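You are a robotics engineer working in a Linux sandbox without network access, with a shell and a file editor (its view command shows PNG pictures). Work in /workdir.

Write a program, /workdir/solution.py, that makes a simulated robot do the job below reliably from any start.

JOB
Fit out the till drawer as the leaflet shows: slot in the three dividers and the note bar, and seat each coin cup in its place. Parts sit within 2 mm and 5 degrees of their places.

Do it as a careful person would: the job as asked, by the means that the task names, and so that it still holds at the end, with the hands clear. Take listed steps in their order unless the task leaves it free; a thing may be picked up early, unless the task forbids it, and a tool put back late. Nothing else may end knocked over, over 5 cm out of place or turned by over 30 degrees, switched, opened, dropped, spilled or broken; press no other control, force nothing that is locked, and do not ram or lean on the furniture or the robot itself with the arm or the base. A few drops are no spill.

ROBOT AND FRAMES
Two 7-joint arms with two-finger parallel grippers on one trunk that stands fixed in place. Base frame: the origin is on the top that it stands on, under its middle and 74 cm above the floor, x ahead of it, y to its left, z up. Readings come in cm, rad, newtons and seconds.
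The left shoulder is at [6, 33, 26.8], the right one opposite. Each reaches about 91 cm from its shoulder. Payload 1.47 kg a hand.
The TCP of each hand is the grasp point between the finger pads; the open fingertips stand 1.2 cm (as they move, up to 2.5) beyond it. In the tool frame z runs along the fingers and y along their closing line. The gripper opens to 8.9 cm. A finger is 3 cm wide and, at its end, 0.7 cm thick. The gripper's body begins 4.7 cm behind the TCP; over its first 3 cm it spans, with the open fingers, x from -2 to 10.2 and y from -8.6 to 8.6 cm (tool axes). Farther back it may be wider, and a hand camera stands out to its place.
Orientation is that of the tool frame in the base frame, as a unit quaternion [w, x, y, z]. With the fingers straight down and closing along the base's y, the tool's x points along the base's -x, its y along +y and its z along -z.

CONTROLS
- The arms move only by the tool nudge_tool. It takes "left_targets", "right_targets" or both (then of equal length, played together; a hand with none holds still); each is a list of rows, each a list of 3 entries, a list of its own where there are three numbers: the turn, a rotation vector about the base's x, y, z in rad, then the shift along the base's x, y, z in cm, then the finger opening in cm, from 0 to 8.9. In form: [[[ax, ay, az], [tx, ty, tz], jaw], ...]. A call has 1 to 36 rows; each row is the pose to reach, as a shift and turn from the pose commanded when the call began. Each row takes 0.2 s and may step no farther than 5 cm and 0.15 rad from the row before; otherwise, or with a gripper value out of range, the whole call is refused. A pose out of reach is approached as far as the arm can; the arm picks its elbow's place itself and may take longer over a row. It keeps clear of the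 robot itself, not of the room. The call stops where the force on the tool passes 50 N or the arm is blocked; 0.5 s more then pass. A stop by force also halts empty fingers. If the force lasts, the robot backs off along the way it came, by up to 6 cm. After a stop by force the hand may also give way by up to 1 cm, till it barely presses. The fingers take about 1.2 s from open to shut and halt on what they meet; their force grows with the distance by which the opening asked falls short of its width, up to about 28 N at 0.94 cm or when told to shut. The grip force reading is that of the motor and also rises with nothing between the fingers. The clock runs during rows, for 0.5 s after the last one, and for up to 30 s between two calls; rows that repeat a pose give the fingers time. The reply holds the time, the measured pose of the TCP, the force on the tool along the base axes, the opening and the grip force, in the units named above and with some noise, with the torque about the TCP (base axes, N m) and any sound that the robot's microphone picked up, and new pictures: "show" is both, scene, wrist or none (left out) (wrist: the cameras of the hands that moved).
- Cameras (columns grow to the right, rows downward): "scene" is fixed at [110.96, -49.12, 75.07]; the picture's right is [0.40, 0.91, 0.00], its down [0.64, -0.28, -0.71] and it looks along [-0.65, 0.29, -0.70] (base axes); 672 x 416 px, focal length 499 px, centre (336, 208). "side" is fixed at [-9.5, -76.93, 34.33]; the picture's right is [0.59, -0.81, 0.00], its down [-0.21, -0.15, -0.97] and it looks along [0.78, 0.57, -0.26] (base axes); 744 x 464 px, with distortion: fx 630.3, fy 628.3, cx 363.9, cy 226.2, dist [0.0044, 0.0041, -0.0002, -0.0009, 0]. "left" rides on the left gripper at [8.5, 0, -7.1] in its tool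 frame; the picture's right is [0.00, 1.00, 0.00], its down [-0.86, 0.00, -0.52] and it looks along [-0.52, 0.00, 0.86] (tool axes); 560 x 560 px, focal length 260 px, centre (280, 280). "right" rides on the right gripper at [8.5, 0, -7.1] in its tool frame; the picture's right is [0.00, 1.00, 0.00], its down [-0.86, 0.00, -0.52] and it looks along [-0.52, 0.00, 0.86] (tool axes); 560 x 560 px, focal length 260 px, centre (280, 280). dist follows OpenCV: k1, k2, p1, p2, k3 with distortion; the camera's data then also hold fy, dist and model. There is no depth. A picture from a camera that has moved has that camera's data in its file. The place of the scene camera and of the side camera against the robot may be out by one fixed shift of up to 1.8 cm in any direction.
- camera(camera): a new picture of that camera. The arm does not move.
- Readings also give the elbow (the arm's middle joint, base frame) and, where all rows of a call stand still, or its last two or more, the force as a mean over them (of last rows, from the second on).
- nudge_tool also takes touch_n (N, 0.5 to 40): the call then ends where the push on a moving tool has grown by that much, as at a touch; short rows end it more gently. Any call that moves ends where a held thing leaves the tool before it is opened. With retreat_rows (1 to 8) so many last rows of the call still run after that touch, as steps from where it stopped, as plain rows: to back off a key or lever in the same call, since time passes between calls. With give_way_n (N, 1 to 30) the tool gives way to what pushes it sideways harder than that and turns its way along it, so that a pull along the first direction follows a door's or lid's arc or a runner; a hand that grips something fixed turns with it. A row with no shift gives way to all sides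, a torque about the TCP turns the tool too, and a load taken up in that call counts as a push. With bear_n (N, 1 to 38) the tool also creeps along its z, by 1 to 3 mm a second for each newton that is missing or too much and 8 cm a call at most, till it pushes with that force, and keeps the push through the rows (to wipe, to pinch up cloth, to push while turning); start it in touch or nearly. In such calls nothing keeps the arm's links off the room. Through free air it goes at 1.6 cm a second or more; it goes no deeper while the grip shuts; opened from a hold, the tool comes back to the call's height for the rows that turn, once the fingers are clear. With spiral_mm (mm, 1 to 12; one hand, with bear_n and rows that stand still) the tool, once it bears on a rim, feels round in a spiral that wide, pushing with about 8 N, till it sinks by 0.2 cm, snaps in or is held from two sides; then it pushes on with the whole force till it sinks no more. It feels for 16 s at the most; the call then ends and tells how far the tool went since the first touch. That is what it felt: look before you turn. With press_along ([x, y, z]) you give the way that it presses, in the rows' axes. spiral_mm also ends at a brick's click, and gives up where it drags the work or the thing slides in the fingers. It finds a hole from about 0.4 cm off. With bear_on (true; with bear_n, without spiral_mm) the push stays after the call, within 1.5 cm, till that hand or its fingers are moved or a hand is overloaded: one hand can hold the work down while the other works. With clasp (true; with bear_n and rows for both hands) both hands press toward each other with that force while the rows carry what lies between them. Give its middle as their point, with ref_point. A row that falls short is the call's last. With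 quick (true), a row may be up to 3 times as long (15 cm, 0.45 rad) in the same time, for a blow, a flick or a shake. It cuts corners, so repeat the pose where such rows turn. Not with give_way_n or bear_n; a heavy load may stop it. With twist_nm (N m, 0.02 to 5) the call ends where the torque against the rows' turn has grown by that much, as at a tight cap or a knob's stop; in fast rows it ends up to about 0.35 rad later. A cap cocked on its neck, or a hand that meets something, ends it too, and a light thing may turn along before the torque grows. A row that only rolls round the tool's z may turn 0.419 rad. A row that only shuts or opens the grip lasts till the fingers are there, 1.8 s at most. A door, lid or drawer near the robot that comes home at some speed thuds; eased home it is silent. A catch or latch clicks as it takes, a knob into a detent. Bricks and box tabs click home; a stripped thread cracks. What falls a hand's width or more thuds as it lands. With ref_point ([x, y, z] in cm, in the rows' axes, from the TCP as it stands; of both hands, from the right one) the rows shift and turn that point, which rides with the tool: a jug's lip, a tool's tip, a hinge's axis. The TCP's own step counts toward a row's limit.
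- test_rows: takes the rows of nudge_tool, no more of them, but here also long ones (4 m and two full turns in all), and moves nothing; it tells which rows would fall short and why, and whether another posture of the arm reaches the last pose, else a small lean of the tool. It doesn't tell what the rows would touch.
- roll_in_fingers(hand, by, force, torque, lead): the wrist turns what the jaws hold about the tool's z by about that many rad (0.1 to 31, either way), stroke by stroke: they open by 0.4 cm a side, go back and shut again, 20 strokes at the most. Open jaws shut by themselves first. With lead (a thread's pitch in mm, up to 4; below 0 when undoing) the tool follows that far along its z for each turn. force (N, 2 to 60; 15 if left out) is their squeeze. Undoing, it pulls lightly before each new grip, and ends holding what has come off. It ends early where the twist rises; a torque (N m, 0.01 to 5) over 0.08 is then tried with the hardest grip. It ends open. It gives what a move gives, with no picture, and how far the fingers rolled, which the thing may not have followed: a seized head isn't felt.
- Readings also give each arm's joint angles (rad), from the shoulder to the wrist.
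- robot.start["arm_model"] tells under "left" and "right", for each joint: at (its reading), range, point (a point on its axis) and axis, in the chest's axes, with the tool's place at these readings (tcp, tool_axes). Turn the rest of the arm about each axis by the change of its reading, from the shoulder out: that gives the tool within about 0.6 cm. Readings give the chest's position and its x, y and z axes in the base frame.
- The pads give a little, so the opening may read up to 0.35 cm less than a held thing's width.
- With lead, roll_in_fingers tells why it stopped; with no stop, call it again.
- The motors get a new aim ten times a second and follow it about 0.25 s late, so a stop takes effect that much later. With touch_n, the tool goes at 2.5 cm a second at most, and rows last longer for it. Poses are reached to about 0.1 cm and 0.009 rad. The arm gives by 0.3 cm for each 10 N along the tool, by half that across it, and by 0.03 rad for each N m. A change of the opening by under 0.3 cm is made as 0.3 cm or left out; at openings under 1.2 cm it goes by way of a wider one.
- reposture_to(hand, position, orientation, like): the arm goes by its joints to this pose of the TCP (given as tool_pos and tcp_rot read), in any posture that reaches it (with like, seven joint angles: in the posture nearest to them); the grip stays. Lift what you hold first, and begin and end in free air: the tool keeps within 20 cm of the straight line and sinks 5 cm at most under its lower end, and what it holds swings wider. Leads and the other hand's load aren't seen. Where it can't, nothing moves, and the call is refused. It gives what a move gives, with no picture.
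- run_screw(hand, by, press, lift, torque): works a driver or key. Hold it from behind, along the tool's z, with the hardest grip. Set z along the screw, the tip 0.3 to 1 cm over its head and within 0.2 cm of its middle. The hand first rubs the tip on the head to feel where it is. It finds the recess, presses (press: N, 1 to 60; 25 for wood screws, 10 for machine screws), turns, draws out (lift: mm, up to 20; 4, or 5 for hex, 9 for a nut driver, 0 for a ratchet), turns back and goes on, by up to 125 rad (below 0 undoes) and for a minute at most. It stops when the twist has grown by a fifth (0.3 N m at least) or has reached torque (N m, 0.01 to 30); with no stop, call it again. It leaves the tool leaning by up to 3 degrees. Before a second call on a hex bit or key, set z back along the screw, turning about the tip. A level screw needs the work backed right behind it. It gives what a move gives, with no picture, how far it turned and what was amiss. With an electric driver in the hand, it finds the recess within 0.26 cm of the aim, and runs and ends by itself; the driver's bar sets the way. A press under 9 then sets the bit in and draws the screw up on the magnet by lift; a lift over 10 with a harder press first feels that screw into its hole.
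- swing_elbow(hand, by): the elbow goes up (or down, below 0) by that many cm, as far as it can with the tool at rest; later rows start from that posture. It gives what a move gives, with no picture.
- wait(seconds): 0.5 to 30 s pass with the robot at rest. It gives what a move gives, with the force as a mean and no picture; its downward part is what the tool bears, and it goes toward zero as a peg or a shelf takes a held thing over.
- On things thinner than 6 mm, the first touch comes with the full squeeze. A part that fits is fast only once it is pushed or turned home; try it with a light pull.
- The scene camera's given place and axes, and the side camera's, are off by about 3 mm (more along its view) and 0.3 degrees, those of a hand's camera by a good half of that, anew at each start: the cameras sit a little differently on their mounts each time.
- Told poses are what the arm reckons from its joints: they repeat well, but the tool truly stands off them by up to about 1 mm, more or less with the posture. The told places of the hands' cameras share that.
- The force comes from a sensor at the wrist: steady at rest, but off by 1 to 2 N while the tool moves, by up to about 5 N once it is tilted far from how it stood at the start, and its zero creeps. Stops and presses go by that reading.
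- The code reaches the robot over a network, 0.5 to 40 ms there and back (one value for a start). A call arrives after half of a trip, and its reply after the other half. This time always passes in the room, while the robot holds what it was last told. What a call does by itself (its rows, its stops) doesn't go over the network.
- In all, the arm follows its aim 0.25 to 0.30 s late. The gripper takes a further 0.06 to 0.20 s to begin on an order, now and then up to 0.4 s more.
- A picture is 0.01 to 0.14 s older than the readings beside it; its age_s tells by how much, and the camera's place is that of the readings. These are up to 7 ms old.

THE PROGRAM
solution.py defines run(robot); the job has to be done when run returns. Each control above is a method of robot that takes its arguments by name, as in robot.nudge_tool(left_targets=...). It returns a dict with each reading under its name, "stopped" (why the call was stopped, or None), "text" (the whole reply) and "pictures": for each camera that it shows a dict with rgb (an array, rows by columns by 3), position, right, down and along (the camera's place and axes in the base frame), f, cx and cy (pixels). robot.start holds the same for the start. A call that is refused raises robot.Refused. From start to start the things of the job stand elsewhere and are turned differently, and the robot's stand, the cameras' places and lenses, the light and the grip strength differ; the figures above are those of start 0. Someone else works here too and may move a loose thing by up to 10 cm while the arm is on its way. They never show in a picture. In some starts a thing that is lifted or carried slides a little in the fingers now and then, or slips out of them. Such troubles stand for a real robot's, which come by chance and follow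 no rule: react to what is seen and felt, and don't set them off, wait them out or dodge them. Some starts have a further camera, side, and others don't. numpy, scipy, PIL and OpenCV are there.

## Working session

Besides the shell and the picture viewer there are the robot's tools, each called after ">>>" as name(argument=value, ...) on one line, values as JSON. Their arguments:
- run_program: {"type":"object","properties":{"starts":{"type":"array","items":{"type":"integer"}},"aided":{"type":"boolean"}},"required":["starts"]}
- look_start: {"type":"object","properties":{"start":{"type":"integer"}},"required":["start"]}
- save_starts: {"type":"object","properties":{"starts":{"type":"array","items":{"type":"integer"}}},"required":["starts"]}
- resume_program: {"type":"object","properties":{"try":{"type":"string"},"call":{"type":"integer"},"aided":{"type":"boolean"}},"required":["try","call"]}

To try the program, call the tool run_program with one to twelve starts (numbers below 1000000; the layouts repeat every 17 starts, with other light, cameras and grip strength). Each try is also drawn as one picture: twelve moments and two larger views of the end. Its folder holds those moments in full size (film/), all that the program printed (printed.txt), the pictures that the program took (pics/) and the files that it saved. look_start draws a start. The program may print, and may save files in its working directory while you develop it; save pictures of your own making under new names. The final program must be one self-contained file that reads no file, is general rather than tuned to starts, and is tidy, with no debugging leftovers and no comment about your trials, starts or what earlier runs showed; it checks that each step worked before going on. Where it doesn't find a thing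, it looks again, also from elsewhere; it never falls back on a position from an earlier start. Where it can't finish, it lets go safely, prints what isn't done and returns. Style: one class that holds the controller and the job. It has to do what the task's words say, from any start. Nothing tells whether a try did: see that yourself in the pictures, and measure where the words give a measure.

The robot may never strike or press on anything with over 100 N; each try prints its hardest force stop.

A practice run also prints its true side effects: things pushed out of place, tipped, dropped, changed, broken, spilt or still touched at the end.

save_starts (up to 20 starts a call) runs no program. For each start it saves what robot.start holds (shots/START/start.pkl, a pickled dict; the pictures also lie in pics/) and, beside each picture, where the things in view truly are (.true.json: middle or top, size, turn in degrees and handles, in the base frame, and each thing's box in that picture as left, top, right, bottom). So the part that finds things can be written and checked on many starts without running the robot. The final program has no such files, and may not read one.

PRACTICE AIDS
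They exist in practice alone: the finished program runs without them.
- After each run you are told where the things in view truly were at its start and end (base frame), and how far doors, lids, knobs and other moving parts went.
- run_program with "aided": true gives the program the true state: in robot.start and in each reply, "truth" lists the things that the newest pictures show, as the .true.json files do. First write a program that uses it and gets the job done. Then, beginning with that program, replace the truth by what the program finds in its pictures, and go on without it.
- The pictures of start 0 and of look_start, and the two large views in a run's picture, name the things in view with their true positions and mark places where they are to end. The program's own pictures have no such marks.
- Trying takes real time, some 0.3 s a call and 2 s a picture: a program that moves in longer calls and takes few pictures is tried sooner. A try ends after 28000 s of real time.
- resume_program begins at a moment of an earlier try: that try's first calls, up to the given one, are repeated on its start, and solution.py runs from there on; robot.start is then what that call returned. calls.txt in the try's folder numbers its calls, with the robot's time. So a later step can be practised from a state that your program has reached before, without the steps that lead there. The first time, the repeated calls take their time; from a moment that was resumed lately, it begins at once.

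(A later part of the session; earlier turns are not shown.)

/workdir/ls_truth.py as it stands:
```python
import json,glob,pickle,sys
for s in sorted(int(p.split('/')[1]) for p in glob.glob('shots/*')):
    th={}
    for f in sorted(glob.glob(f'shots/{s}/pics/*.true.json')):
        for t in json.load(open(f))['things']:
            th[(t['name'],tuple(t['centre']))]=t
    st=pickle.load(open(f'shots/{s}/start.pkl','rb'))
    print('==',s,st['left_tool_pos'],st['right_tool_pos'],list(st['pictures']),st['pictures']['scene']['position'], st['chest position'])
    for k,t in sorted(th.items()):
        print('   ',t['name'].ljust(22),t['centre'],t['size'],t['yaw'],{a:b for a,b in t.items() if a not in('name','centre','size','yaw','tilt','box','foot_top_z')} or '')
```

View /workdir/v/scenes0.jpg

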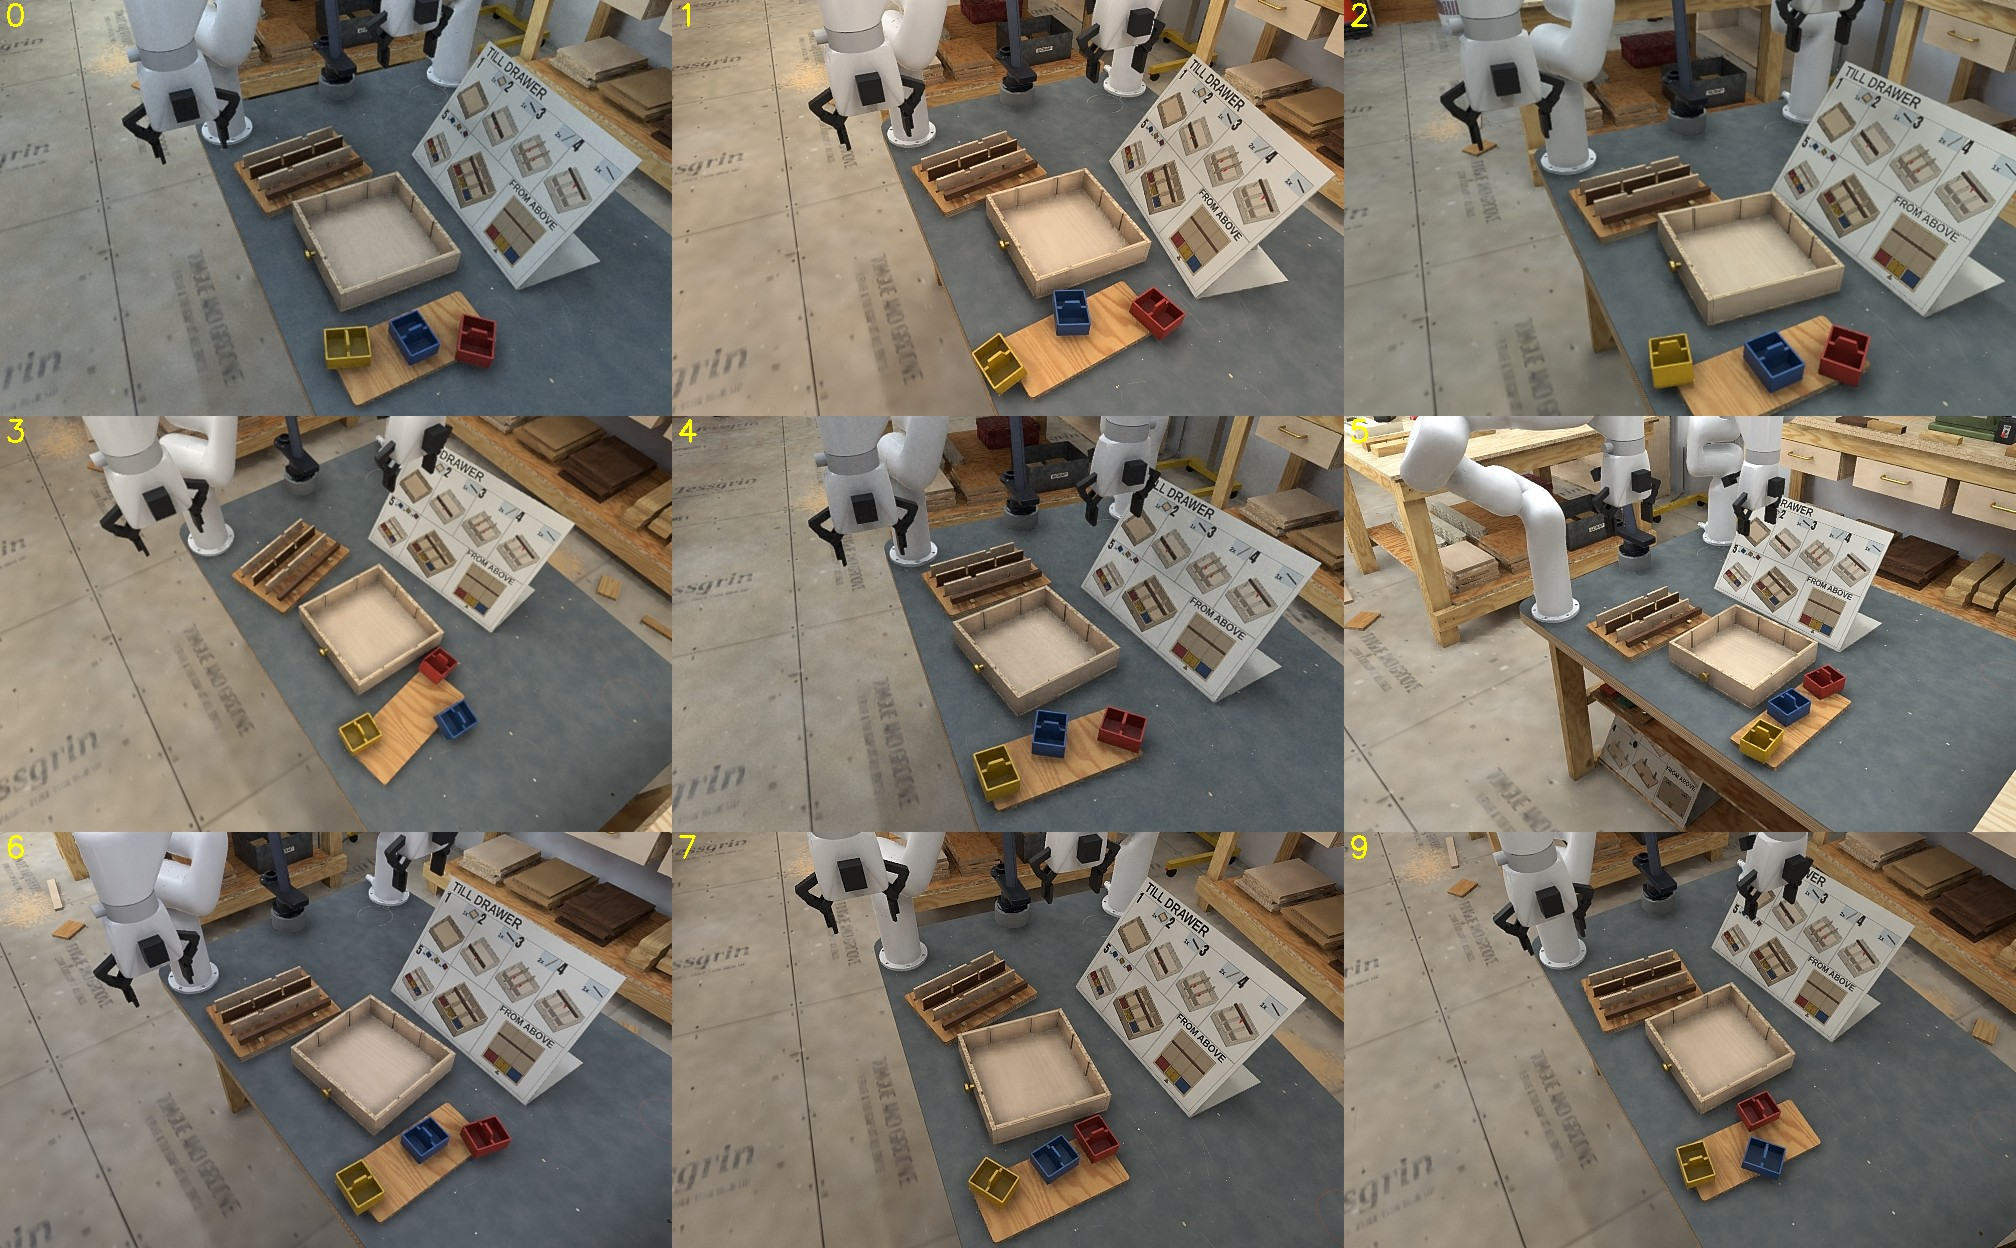

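View /workdir/v/scenes1.jpg

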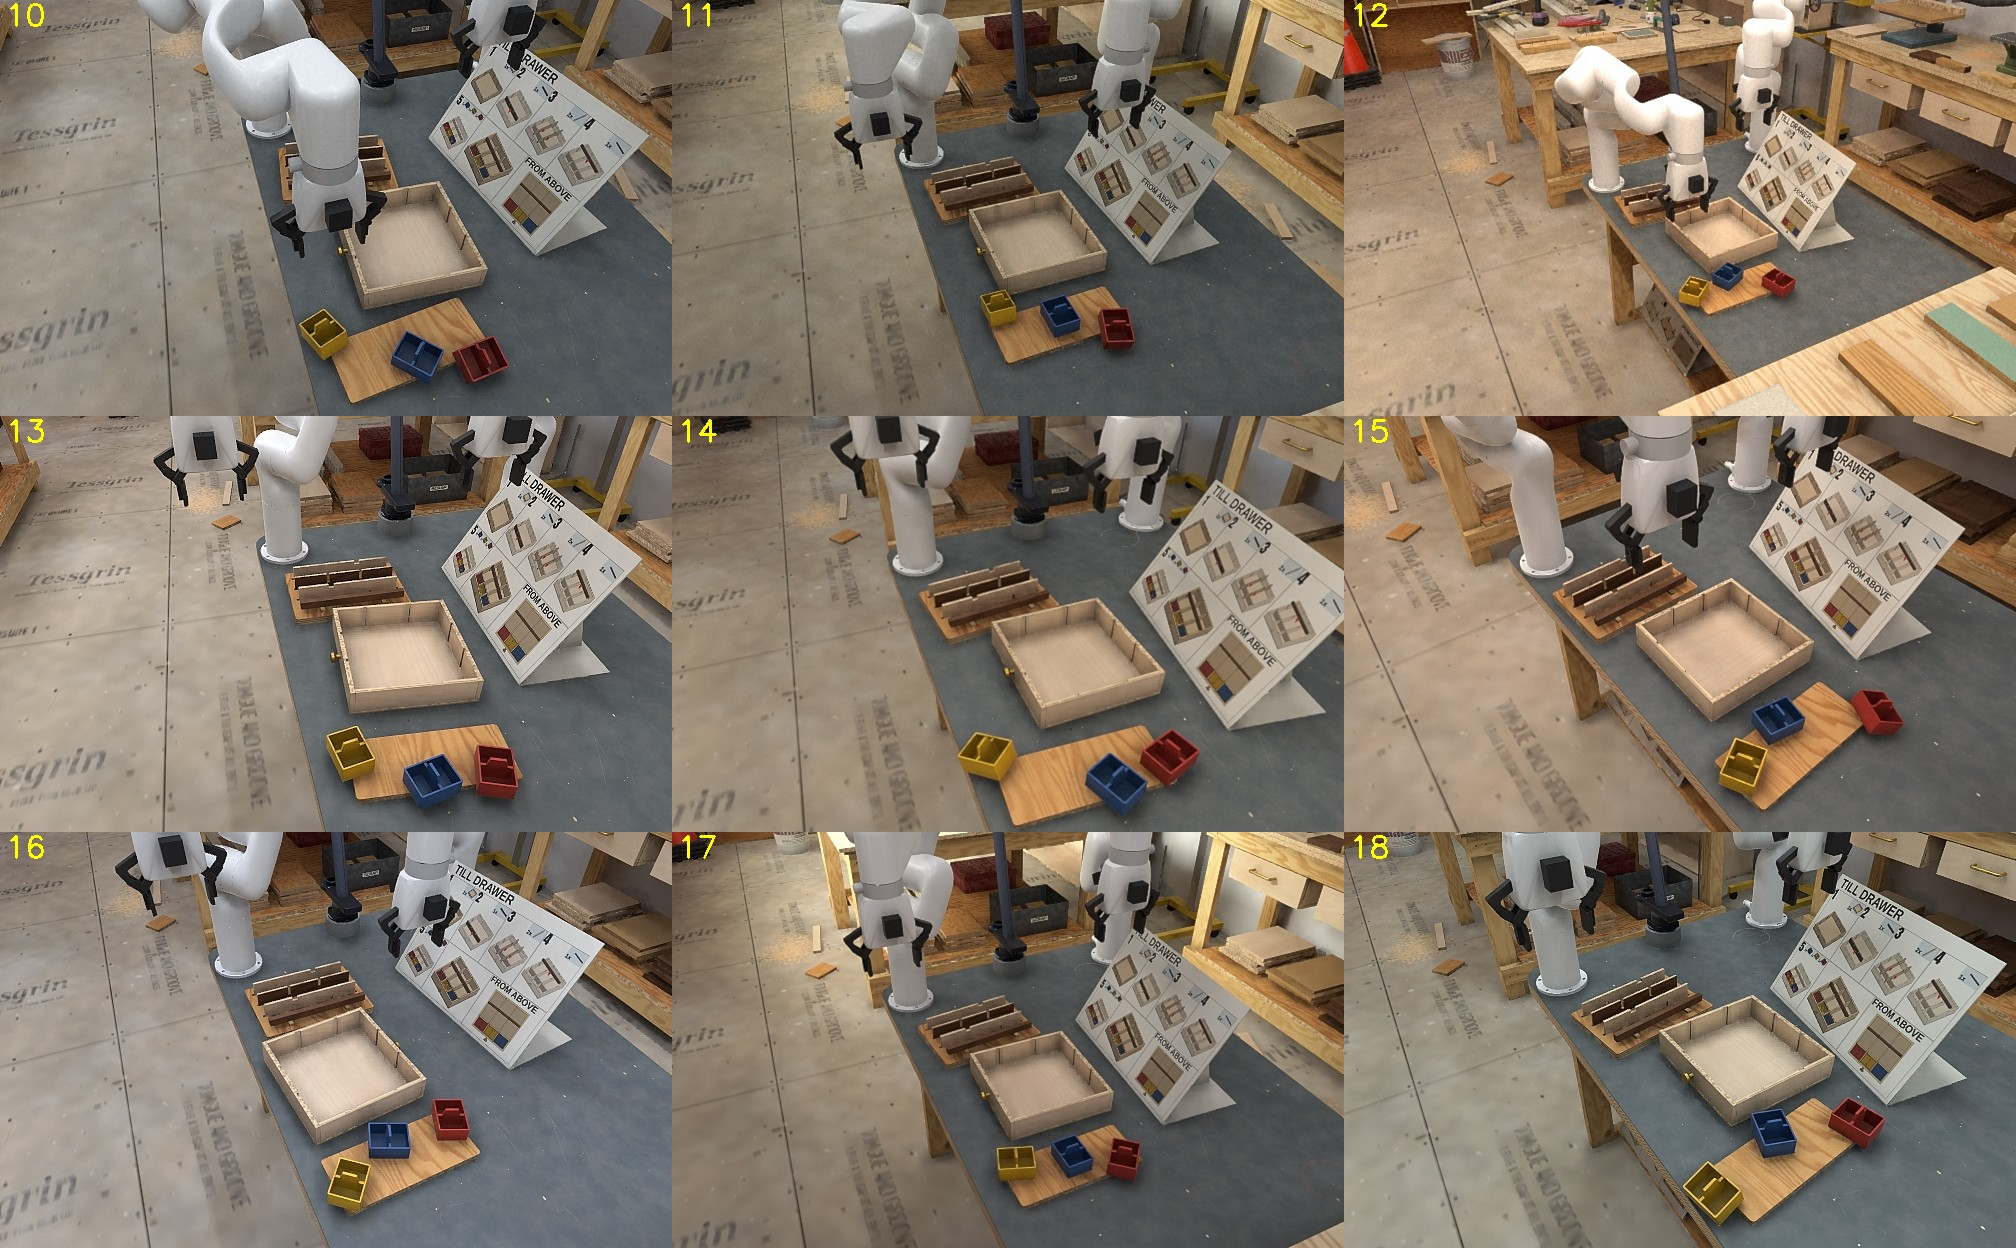

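```bash
cd /workdir; cat > base.py <<'E'
import numpy as np, cv2, pickle
from scipy.spatial.transform import Rotation as Rot
DOWN=np.diag([-1.,1,-1])
def rz(a): return Rot.from_rotvec([0,0,a]).as_matrix()
def ry(a): return Rot.from_rotvec([0,a,0]).as_matrix()
def rx(a): return Rot.from_rotvec([a,0,0]).as_matrix()
CAMP=np.array([8.5,0,-7.1]); CT=np.arcsin(.5175)
class B:
    def __init__(s,robot):
        s.r=robot; s.last=robot.start; s.cmd={}; s.jaw={}; s.log=[]
        for h in('left','right'):
            s.cmd[h]=s.pose(h); s.jaw[h]=8.9
    def pose(s,h='right'):
        q=s.last[h+'_tcp_rot']
        return np.array(s.last[h+'_tool_pos']),Rot.from_quat([*q[1:],q[0]]).as_matrix()
    def go(s,p=None,R=None,jaw=None,h='right',step=4.,hold=0,**kw):
        p0,R0=s.cmd[h]
        p=p0 if p is None else np.array(p,float); R=R0 if R is None else R
        if jaw is not None: s.jaw[h]=jaw
        rv=Rot.from_matrix(R@R0.T).as_rotvec(); d=p-p0
        n=int(max(1,np.ceil(np.linalg.norm(d)/step),np.ceil(np.linalg.norm(rv)/.14)))
        rows=[[(rv*k/n).tolist(),(d*k/n).tolist(),s.jaw[h]] for k in list(range(1,n+1))+[n]*hold]
        s.last=s.r.nudge_tool(**{h+'_targets':rows},**kw)
        s.cmd[h]=(p,R)
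        pm,Rm=s.pose(h)
        print('go',h,p.round(2),'err',(pm-p).round(2),Rot.from_matrix(Rm@R.T).as_rotvec().round(4),'F',s.last[h+'_wrist_force'],'w',s.last[h+'_width'],s.last['stopped'],'t',s.last['clock'],s.last[h+'_joint angles'])
        if s.last['stopped']: s.cmd[h]=(pm,Rm); print(s.last['text'])
    def cam(s,c,yaw,tilt=0,h='right'):
        R=rz(yaw)@ry(CT-tilt)@DOWN
        s.go(np.array(c)-R@CAMP,R,h=h,hold=1)
        return s.pic(h)
    def pic(s,h='right'):
        r=s.r.camera(camera=h)
        s.log.append(r); return r
    def save(s): pickle.dump(s.log,open('log.pkl','wb'))
E
cat base.py > solution.py; cat >> solution.py <<'E'
def run(robot):
    b=B(robot)
    p,R=b.cmd['left']
    b.go([p[0],p[1],38],h='left')
    b.go([35,30,38],h='left')
    print(b.last['text'])
    b.go([45,-35,30])
    r=b.cam([55,-18,40],0)
    print(r['text'],r.keys())
    b.cam([55,-18,24],0)
    b.cam([47,-22,19],0,.5)
    b.cam([60,-18,19],0,.5)
    b.cam([55,-20,20],np.pi/2,.5)
    b.cam([55,-14,18],np.pi/2,.5)
    b.cam([55,-13,28],np.pi/2,1.0)
    b.cam([45,-5,28],np.pi/2,1.0)
    b.cam([63,-5,28],np.pi/2,1.0)
    b.cam([63,-9,19],np.pi/2,1.0)
    b.cam([46,-9,19],np.pi/2,1.0)
    b.cam([50,-18,24],0,.5)
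    b.cam([55,-18,19],-np.pi/2,.5)
    b.cam([36,-21,22],0,0)
    b.cam([29,-21,22],0,0)
    b.cam([29,-21,20],np.pi/2,0)
    b.cam([20,-21,18],0,.5)
    b.cam([66,-21,24],0,.5)
    b.cam([70,-26,18],0,.6)
    b.save()
E
```

```text
(no output)
```

>>> run_program(starts=[0], aided=true)

```text
start 0: the program ran to its end; ended at 45 s after 41 calls; force stops 0; side effects: none; picture: runs/002_start0/film.png
truly, at the start (base frame, cm): till drawer middle [54.9, -18.0, 2.8], turned -1.0 degrees; walnut coin divider middle [27.0, -21.8, 2.9], turned 96.0 degrees; birch note divider middle [22.7, -22.2, 2.9], turned 96.0 degrees; birch note divider middle [31.3, -21.3, 2.9], turned -84.0 degrees; walnut note bar middle [35.7, -20.8, 3.5], turned 96.0 degrees; red coin cup middle [82.4, -12.1, 3.6], turned -40.0 degrees; yellow coin cup middle [75.1, -31.6, 3.6], turned 71.0 degrees; blue coin cup middle [77.8, -21.0, 3.6], turned 1.0 degrees; till drawer leaflet middle [55.3, 13.0, 13.3], turned -3.0 degrees; divider parts board middle [29.2, -21.5, 1.3], turned 6.0 degrees
truly, at the end (base frame, cm): till drawer middle [54.9, -18.0, 2.8], turned -1.0 degrees; walnut coin divider middle [27.0, -21.8, 2.9], turned 96.0 degrees; birch note divider middle [22.7, -22.2, 2.9], turned 96.0 degrees; birch note divider middle [31.3, -21.3, 2.9], turned -84.0 degrees; walnut note bar middle [35.7, -20.8, 3.5], turned 96.0 degrees; red coin cup middle [82.4, -12.1, 3.6], turned -40.0 degrees; yellow coin cup middle [75.1, -31.6, 3.6], turned 71.0 degrees; blue coin cup middle [77.8, -21.0, 3.6], turned 1.0 degrees; coin cup board middle [77.8, -21.0, 0.6], turned 1.0 degrees; till drawer leaflet middle [55.3, 13.0, 13.3], turned -3.0 degrees
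12.53] err [-1.31 -1.57 -0.02] [ 0.0538 -0.0014  0.0029] F [0.4, 0.2, 0.2] w 8.88 None t 14.9 [-1.588, -1.054, 1.621, 1.927, 1.103, 1.356, 1.26]
go right [55.   -5.82 10.53] err [-1.25 -1.49  0.03] [ 0.0496 -0.0029 -0.0014] F [0.5, 0.0, 0.3] w 8.88 None t 16.0 [-1.578, -1.096, 1.695, 1.829, 1.138, 1.347, 1.386]
go right [55.   -2.24 25.37] err [-1.2  -1.59  0.07] [ 0.05    0.0031 -0.0007] F [0.0, 0.2, 0.0] w 8.88 None t 17.6 [-1.576, -0.747, 1.56, 1.819, 1.258, 1.508, 1.33]
go right [45.    5.76 25.37] err [-1.26 -1.52  0.11] [ 0.0469  0.0034 -0.0021] F [0.0, 0.3, 0.2] w 8.88 None t 19.1 [-1.108, -0.803, 1.363, 2.025, 1.307, 1.424, 1.485]
go right [63.    5.76 25.37] err [-1.24 -1.59  0.02] [ 0.0483  0.0048 -0.0018] F [0.2, -0.2, 0.0] w 8.88 None t 20.8 [-1.955, -0.918, 1.824, 1.312, 1.382, 1.555, 1.532]
go right [63.    1.76 16.37] err [-1.24 -1.61  0.06] [ 0.0497  0.0034 -0.0021] F [0.0, -0.1, 0.5] w 8.88 None t 22.2 [-1.929, -0.972, 1.871, 1.531, 1.447, 1.452, 1.333]
go right [46.    1.76 16.37] err [-1.29 -1.61 -0.01] [ 0.0497  0.0034 -0.0021] F [0.1, 0.3, 0.5] w 8.88 None t 23.9 [-1.206, -0.808, 1.525, 2.183, 1.412, 1.304, 1.274]
go right [ 58.18 -18.    16.53] err [-1.24 -1.58  0.02] [-0.0021 -0.0479 -0.004 ] F [0.1, 0.3, 0.2] w 8.88 None t 27.0 [-1.749, -1.094, 1.529, 1.829, 1.098, 1.487, 2.717]
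go right [ 55.   -26.18  11.53] err [0.9  3.95 3.34] [-0.0473 -0.0274  1.0442] F [0.0, 0.2, 0.1] w 8.88 None t 28.7 [-1.873, -1.686, 1.168, 1.894, 1.555, 1.979, 3.063]
go right [ 39.6  -21.    11.53] err [0.82 3.92 3.36] [ 0.5246 -0.0489  0.9064] F [0.1, -0.1, 0.2] w 8.88 None t 31.9 [-1.679, -1.534, 1.271, 1.92, 1.147, 2.267, 1.478]
go right [ 32.6  -21.    11.53] err [0.86 3.91 3.34] [ 0.5242 -0.0495  0.9056] F [0.4, 0.0, 0.1] w 8.88 None t 33.0 [-1.473, -1.592, 1.222, 2.161, 1.084, 2.29, 1.429]
go right [ 29.   -17.4    9.53] err [0.9  3.89 3.37] [0.049  0.5248 0.9057] F [0.1, 0.1, 0.1] w 8.88 None t 36.7 [-0.675, -1.058, 1.431, 2.405, 0.614, 1.37, 0.742]
go right [ 28.18 -21.    10.53] err [0.85 3.87 3.34] [ 0.0251 -0.044   1.047 ] F [0.4, 0.2, 0.0] w 8.88 None t 40.0 [-0.658, -1.335, 1.11, 2.716, 1.063, 1.536, 1.817]
go right [ 74.18 -21.    16.53] err [-0.02  3.9   3.27] [ 0.023  -0.044   1.0488] F [0.1, 0.5, -0.1] w 8.88 None t 43.1 [-2.733, -1.23, 1.953, 0.375, 1.098, 1.751, 2.149]
go right [ 78.88 -26.    11.39] err [-0.02  3.86  3.2 ] [-0.0815 -0.0433  1.0406] F [0.1, -0.1, 0.0] w 8.88 None t 44.6 [-2.77, -1.311, 1.946, 0.454, 1.131, 1.546, 2.046]
```

```bash
cd /workdir; ls runs/002_start0 runs/002_start0/pics; cut -c1-600 runs/002_start0/printed.txt | head -70; head -c 1500 runs/002_start0/calls.txt
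```

```text
runs/002_start0:
calls.txt
film
film.png
log.pkl
pics
printed.txt
solution.py

runs/002_start0/pics:
000_left.json
000_left.png
000_right.json
000_right.png
000_scene.json
000_scene.png
000_side.json
000_side.png
006_right.json
006_right.png
008_right.json
008_right.png
010_right.json
010_right.png
013_right.json
013_right.png
015_right.json
015_right.png
017_right.json
017_right.png
020_right.json
020_right.png
022_right.json
022_right.png
024_right.json
024_right.png
026_right.json
026_right.png
029_right.json
029_right.png
031_right.json
031_right.png
033_right.json
033_right.png
036_right.json
036_right.png
038_right.json
038_right.png
040_right.json
040_right.png
043_right.json
043_right.png
045_right.json
045_right.png
047_right.json
047_right.png
go left [38.97 -3.27 38.  ] err [-0.02  0.03 -0.1 ] [0.002 0.    0.   ] F [0.2, -0.1, -1.1] w 8.88 None t 1.0 [0.75, 0.059, 0.087, 1.538, -0.005, 1.546, -2.304]
go left [35. 30. 38.] err [ 0.04 -0.09 -0.04] [0.002 0.    0.   ] F [0.2, 0.1, -0.3] w 8.88 None t 4.0 [0.525, -0.641, -0.269, 2.143, -0.161, 1.62, -2.84]
clock: 4.0
left_tool_pos: [35.04, 29.91, 37.96]
left_tcp_rot: [0.0, -0.001, 1.0, 0.001]
left_wrist_force: [0.2, 0.1, -0.3]
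left_ft_torque: [-0.01, 0.03, 0.0]
left_width: 8.88
left_grip_force: 0.0
left_joint angles: [0.525, -0.641, -0.269, 2.143, -0.161, 1.62, -2.84]
left_elbow: [-4.91, 41.0, 53.31]
right_tool_pos: [45.4, -45.24, 26.86]
right_tcp_rot: [0.0, 0.0, 1.0, 0.0]
right_wrist_force: [-0.1, 0.0, -0.1]
right_ft_torque: [0.0, -0.02, 0.0]
right_width: 8.88
right_grip_force: 0.1
right_joint angles: [-1.311, -0.361, 0.888, 2.142, 0.293, 1.248, 2.59]
right_elbow: [8.09, -24.89, 55.4]
left joints allow a turn about the tool's z of: [1.571, -6.283]
chest position: [-0.0, 0.01, 26.77]
chest axes: [[1.0, 0.0, 0.0], [0.0, 1.0, 0.0], [0.0, 0.0, 1.0]]
go right [ 45. -35.  30.] err [0.   0.02 0.  ] [-0.002 -0.     0.   ] F [0.1, 0.0, 0.0] w 8.88 None t 5.3 [-1.157, -0.532, 0.887, 2.121, 0.41, 1.393, 2.719]
go right [ 58.6  -18.    29.53] err [-1.26 -1.55  0.05] [-0.0044 -0.053  -0.0009] F [0.5, -0.1, 0.0] w 8.88 None t 7.1 [-2.576, -1.026, 1.812, 0.616, 1.012, 2.37, 3.054]
taken dict_keys(['stopped', 'text', 'taken', 'truth', 'pictures'])
go right [ 58.6  -18.    13.53] err [-1.22 -1.53  0.  ] [-0.0011 -0.0511 -0.0039] F [0.1, 0.1, 0.3] w 8.88 None t 8.7 [-2.265, -1.203, 1.756, 1.185, 1.021, 2.021, 2.845]
go right [ 55.18 -22.    11.53] err [-1.27 -1.55  0.03] [-0.004  -0.0499 -0.0019] F [0.2, 0.2, -0.3] w 8.88 None t 10.2 [-1.7, -1.206, 1.518, 2.032, 1.22, 1.449, 2.566]
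go right [ 68.18 -18.    11.53] err [-1.22 -1.6   0.02] [-0.006  -0.0479 -0.0019] F [0.1, -0.3, 0.2] w 8.88 None t 11.7 [-2.119, -1.246, 1.688, 1.405, 1.229, 1.51, 2.791]
go right [ 55.   -11.82  12.53] err [-1.31 -1.57 -0.02] [ 0.0538 -0.0014  0.0029] F [0.4, 0.2, 0.2] w 8.88 None t 14.9 [-1.588, -1.054, 1.621, 1.927, 1.103, 1.356, 1.26]
go right [55.   -5.82 10.53] err [-1.25 -1.49  0.03] [ 0.0496 -0.0029 -0.0014] F [0.5, 0.0, 0.3] w 8.88 None t 16.0 [-1.578, -1.096, 1.695, 1.829, 1.138, 1.347, 1.386]
go right [55.   -2.24 25.37] err [-1.2  -1.59  0.07] [ 0.05    0.0031 -0.0007] F [0.0, 0.2, 0.0] w 8.88 None t 17.6 [-1.576, -0.747, 1.56, 1.819, 1.258, 1.508, 1.33]
go right [45.    5.76 25.37] err [-1.26 -1.52  0.11] [ 0.0469  0.0034 -0.0021] F [0.0, 0.3, 0.2] w 8.88 None t 19.1 [-1.108, -0.803, 1.363, 2.025, 1.307, 1.424, 1.485]
go right [63.    5.76 25.37] err [-1.24 -1.59  0.02] [ 0.0483  0.0048 -0.0018] F [0.2, -0.2, 0.0] w 8.88 None t 20.8 [-1.955, -0.918, 1.824, 1.312, 1.382, 1.555, 1.532]
go right [63.    1.76 16.37] err [-1.24 -1.61  0.06] [ 0.0497  0.0034 -0.0021] F [0.0, -0.1, 0.5] w 8.88 None t 22.2 [-1.929, -0.972, 1.871, 1.531, 1.447, 1.452, 1.333]
go right [46.    1.76 16.37] err [-1.29 -1.61 -0.01] [ 0.0497  0.0034 -0.0021] F [0.1, 0.3, 0.5] w 8.88 None t 23.9 [-1.206, -0.808, 1.525, 2.183, 1.412, 1.304, 1.274]
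go right [ 58.18 -18.    16.53] err [-1.24 -1.58  0.02] [-0.0021 -0.0479 -0.004 ] F [0.1, 0.3, 0.2] w 8.88 None t 27.0 [-1.749, -1.094, 1.529, 1.829, 1.098, 1.487, 2.717]
go right [ 55.   -26.18  11.53] err [0.9  3.95 3.34] [-0.0473 -0.0274  1.0442] F [0.0, 0.2, 0.1] w 8.88 None t 28.7 [-1.873, -1.686, 1.168, 1.894, 1.555, 1.979, 3.063]
go right [ 39.6  -21.    11.53] err [0.82 3.92 3.36] [ 0.5246 -0.0489  0.9064] F [0.1, -0.1, 0.2] w 8.88 None t 31.9 [-1.679, -1.534, 1.271, 1.92, 1.147, 2.267, 1.478]
go right [ 32.6  -21.    11.53] err [0.86 3.91 3.34] [ 0.5242 -0.0495  0.9056] F [0.4, 0.0, 0.1] w 8.88 None t 33.0 [-1.473, -1.592, 1.222, 2.161, 1.084, 2.29, 1.429]
go right [ 29.   -17.4    9.53] err [0.9  3.89 3.37] [0.049  0.5248 0.9057] F [0.1, 0.1, 0.1] w 8.88 None t 36.7 [-0.675, -1.058, 1.431, 2.405, 0.614, 1.37, 0.742]
go right [ 28.18 -21.    10.53] err [0.85 3.87 3.34] [ 0.0251 -0.044   1.047 ] F [0.4, 0.2, 0.0] w 8.88 None t 40.0 [-0.658, -1.335, 1.11, 2.716, 1.063, 1.536, 1.817]
go right [ 74.18 -21.    16.53] err [-0.02  3.9   3.27] [ 0.023  -0.044   1.0488] F [0.1, 0.5, -0.1] w 8.88 None t 43.1 [-2.733, -1.23, 1.953, 0.375, 1.098, 1.751, 2.149]
go right [ 78.88 -26.    11.39] err [-0.02  3.86  3.2 ] [-0.0815 -0.0433  1.0406] F [0.1, -0.1, 0.0] w 8.88 None t 44.6 [-2.77, -1.311, 1.946, 0.454, 1.131, 1.546, 2.046]
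1 1.0 s nudge_tool
2 4.0 s nudge_tool
3 5.3 s nudge_tool
4 7.1 s nudge_tool
5 7.1 s camera
6 8.7 s nudge_tool
7 8.7 s camera
8 10.2 s nudge_tool
9 10.2 s camera
10 11.7 s nudge_tool
11 11.7 s camera
12 14.9 s nudge_tool
13 14.9 s camera
14 16.0 s nudge_tool
15 16.0 s camera
16 17.6 s nudge_tool
17 17.6 s camera
18 19.1 s nudge_tool
19 19.1 s camera
20 20.8 s nudge_tool
21 20.8 s camera
22 22.2 s nudge_tool
23 22.2 s camera
24 23.9 s nudge_tool
25 23.9 s camera
26 27.0 s nudge_tool
27 27.1 s camera
28 28.7 s nudge_tool
29 28.7 s camera
30 31.9 s nudge_tool
31 31.9 s camera
32 33.0 s nudge_tool
33 33.0 s camera
34 36.7 s nudge_tool
35 36.7 s camera
36 40.0 s nudge_tool
37 40.0 s camera
38 43.1 s nudge_tool
39 43.1 s camera
40 44.6 s nudge_tool
41 44.6 s camera
```

```bash
cd /workdir; cat > mont.py <<'E'
import cv2,sys,numpy as np
# mont.py out cols scale files...
out,cols,sc=sys.argv[1],int(sys.argv[2]),float(sys.argv[3])
ims=[]
for f in sys.argv[4:]:
    i=cv2.imread(f); i=cv2.resize(i,None,fx=sc,fy=sc,interpolation=cv2.INTER_CUBIC if sc>1 else cv2.INTER_AREA)
    if ims: i=cv2.resize(i,ims[0].shape[1::-1])
    cv2.putText(i,'/'.join(f.split('/')[-3::2])[-28:],(3,14),0,.45,(0,255,255),1); ims.append(i)
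while len(ims)%cols: ims.append(ims[0]*0)
cv2.imwrite(out,np.vstack([np.hstack(ims[r:r+cols]) for r in range(0,len(ims),cols)]),[1,92])
E
P=runs/002_start0/pics; python3 mont.py v/a.jpg 2 1.6 $P/{020,022,024,026}_right.png;  python3 mont.py v/b.jpg 3 1.1 $P/{006,008,010,013,015,017}_right.png
```

```text
(no output)
```

View /workdir/v/a.jpg

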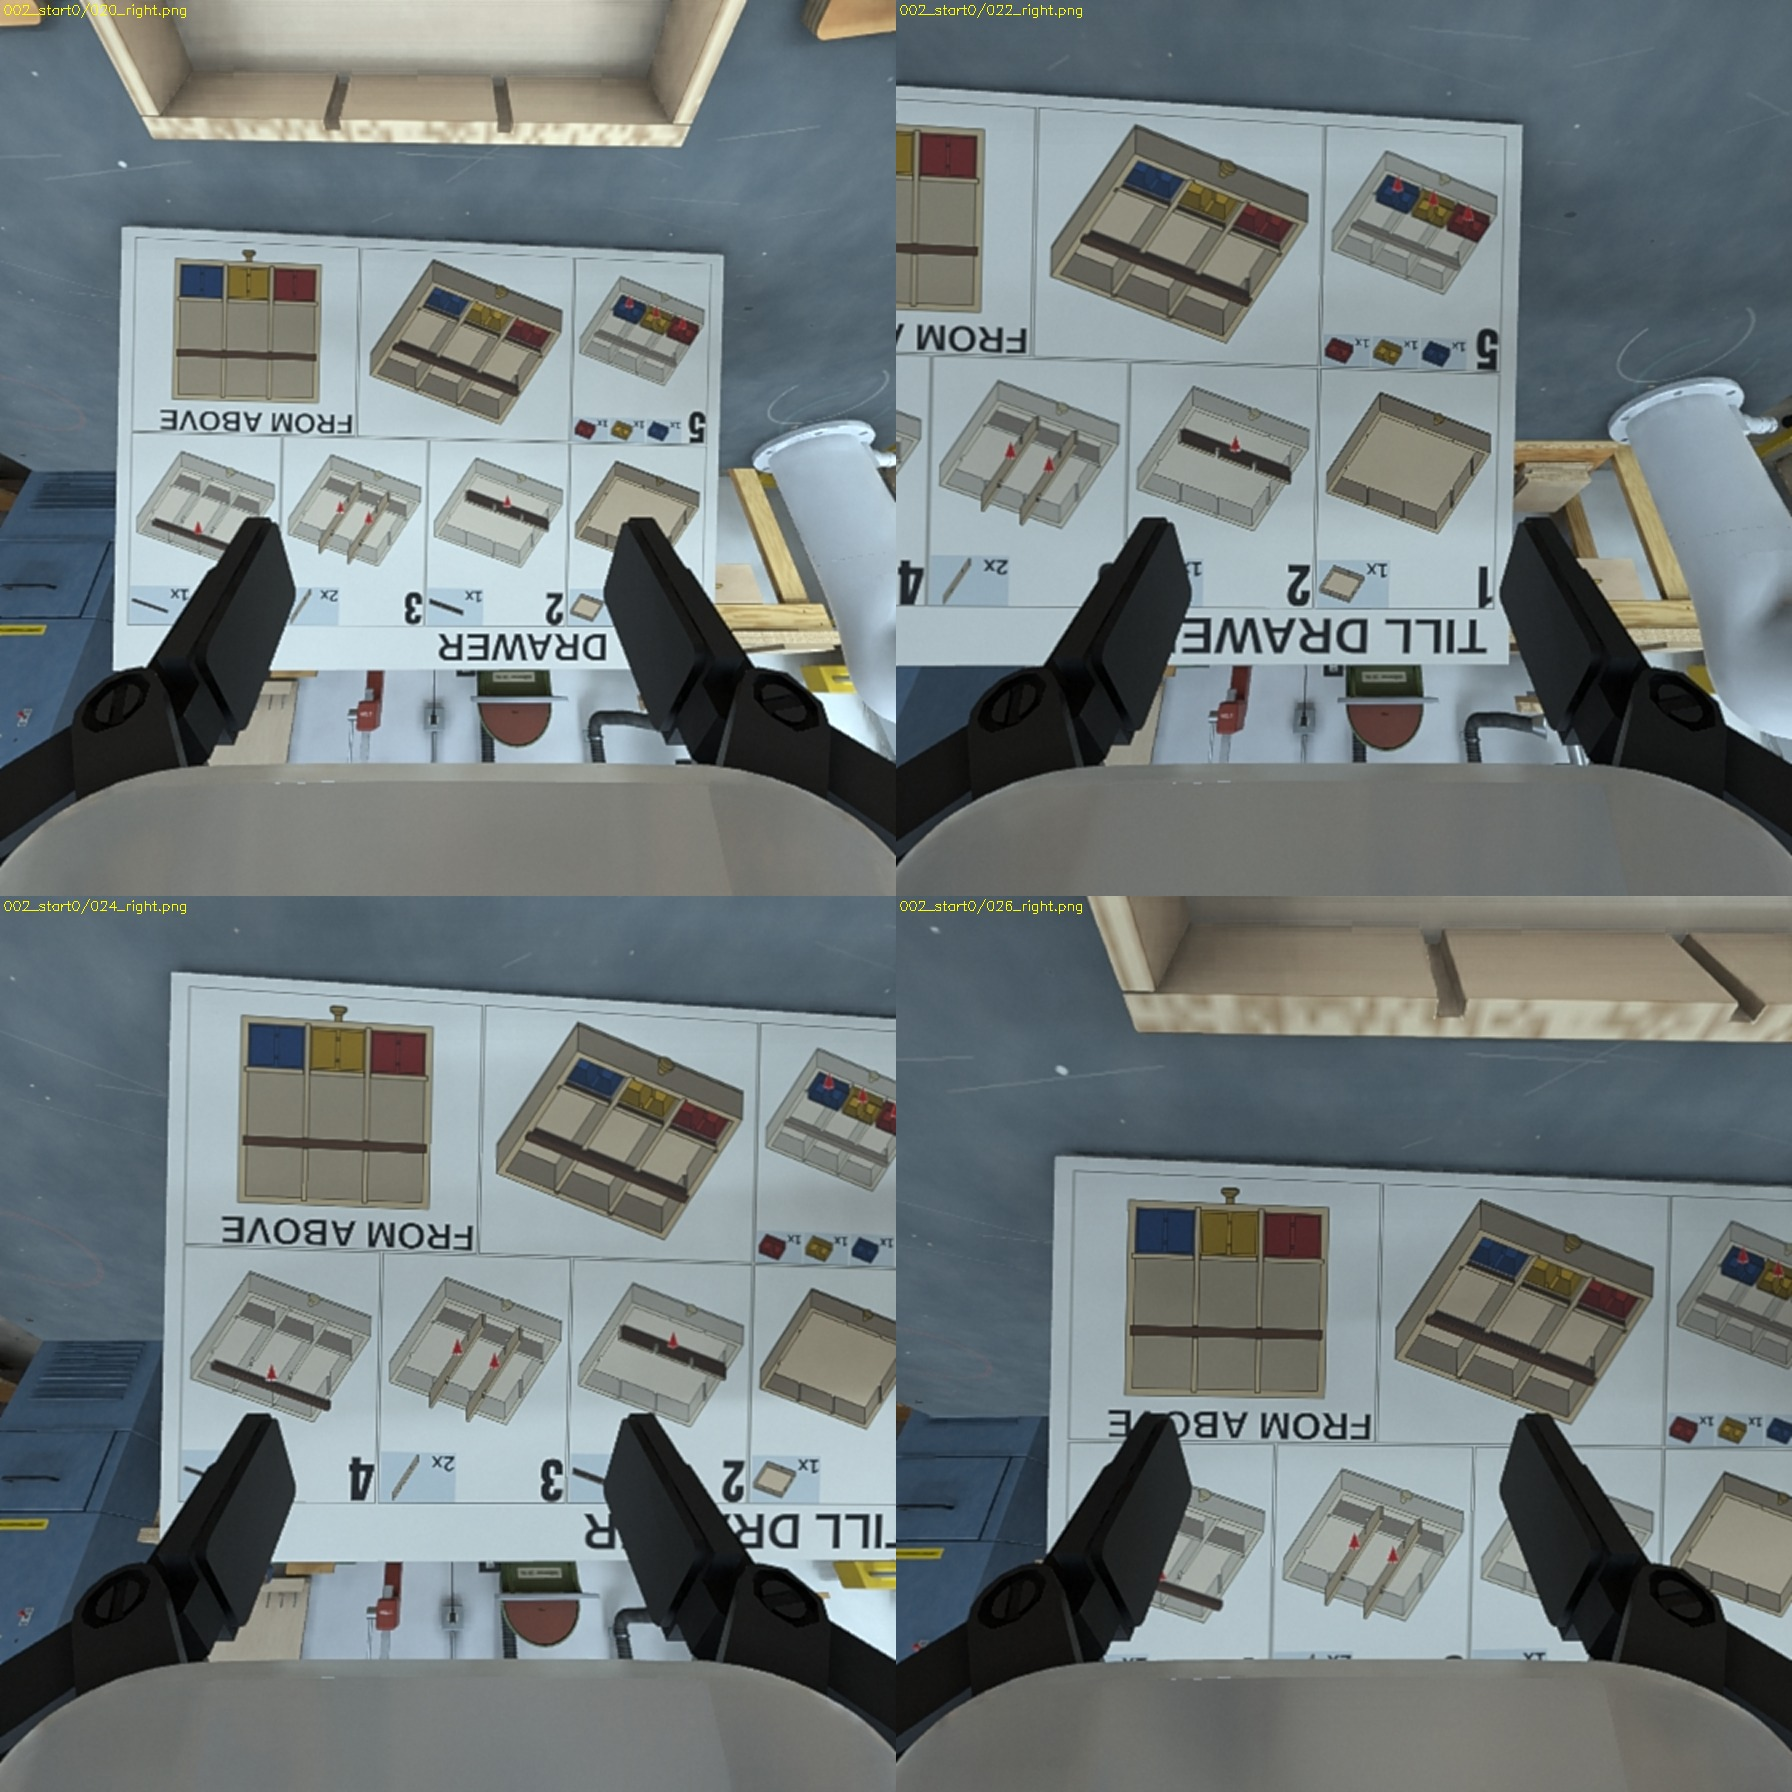

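View /workdir/v/b.jpg

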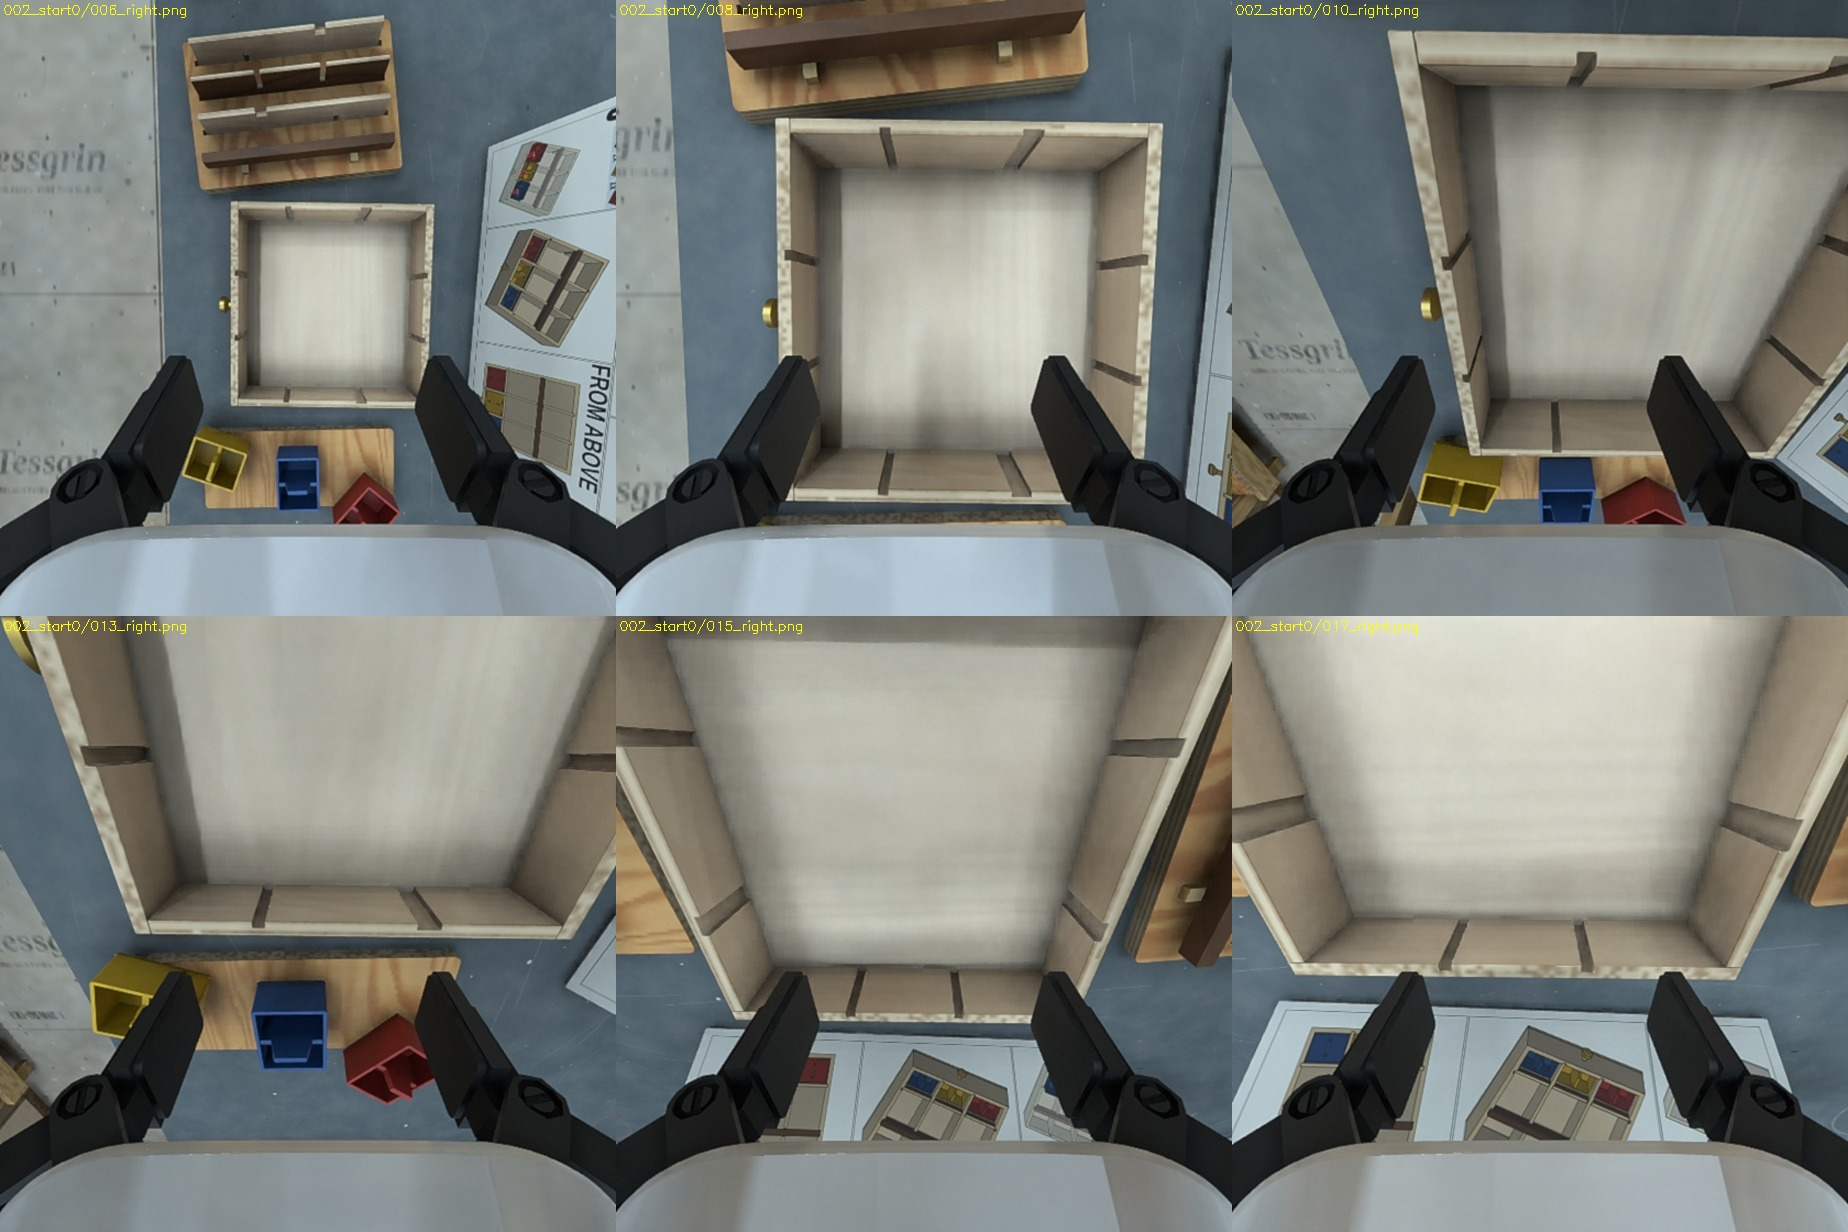

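```bash
cd /workdir
P=runs/002_start0/pics; python3 mont.py v/b.jpg 3 1.1 $P/{033,036,038,040,043,047}_right.png
```

```text
(no output)
```

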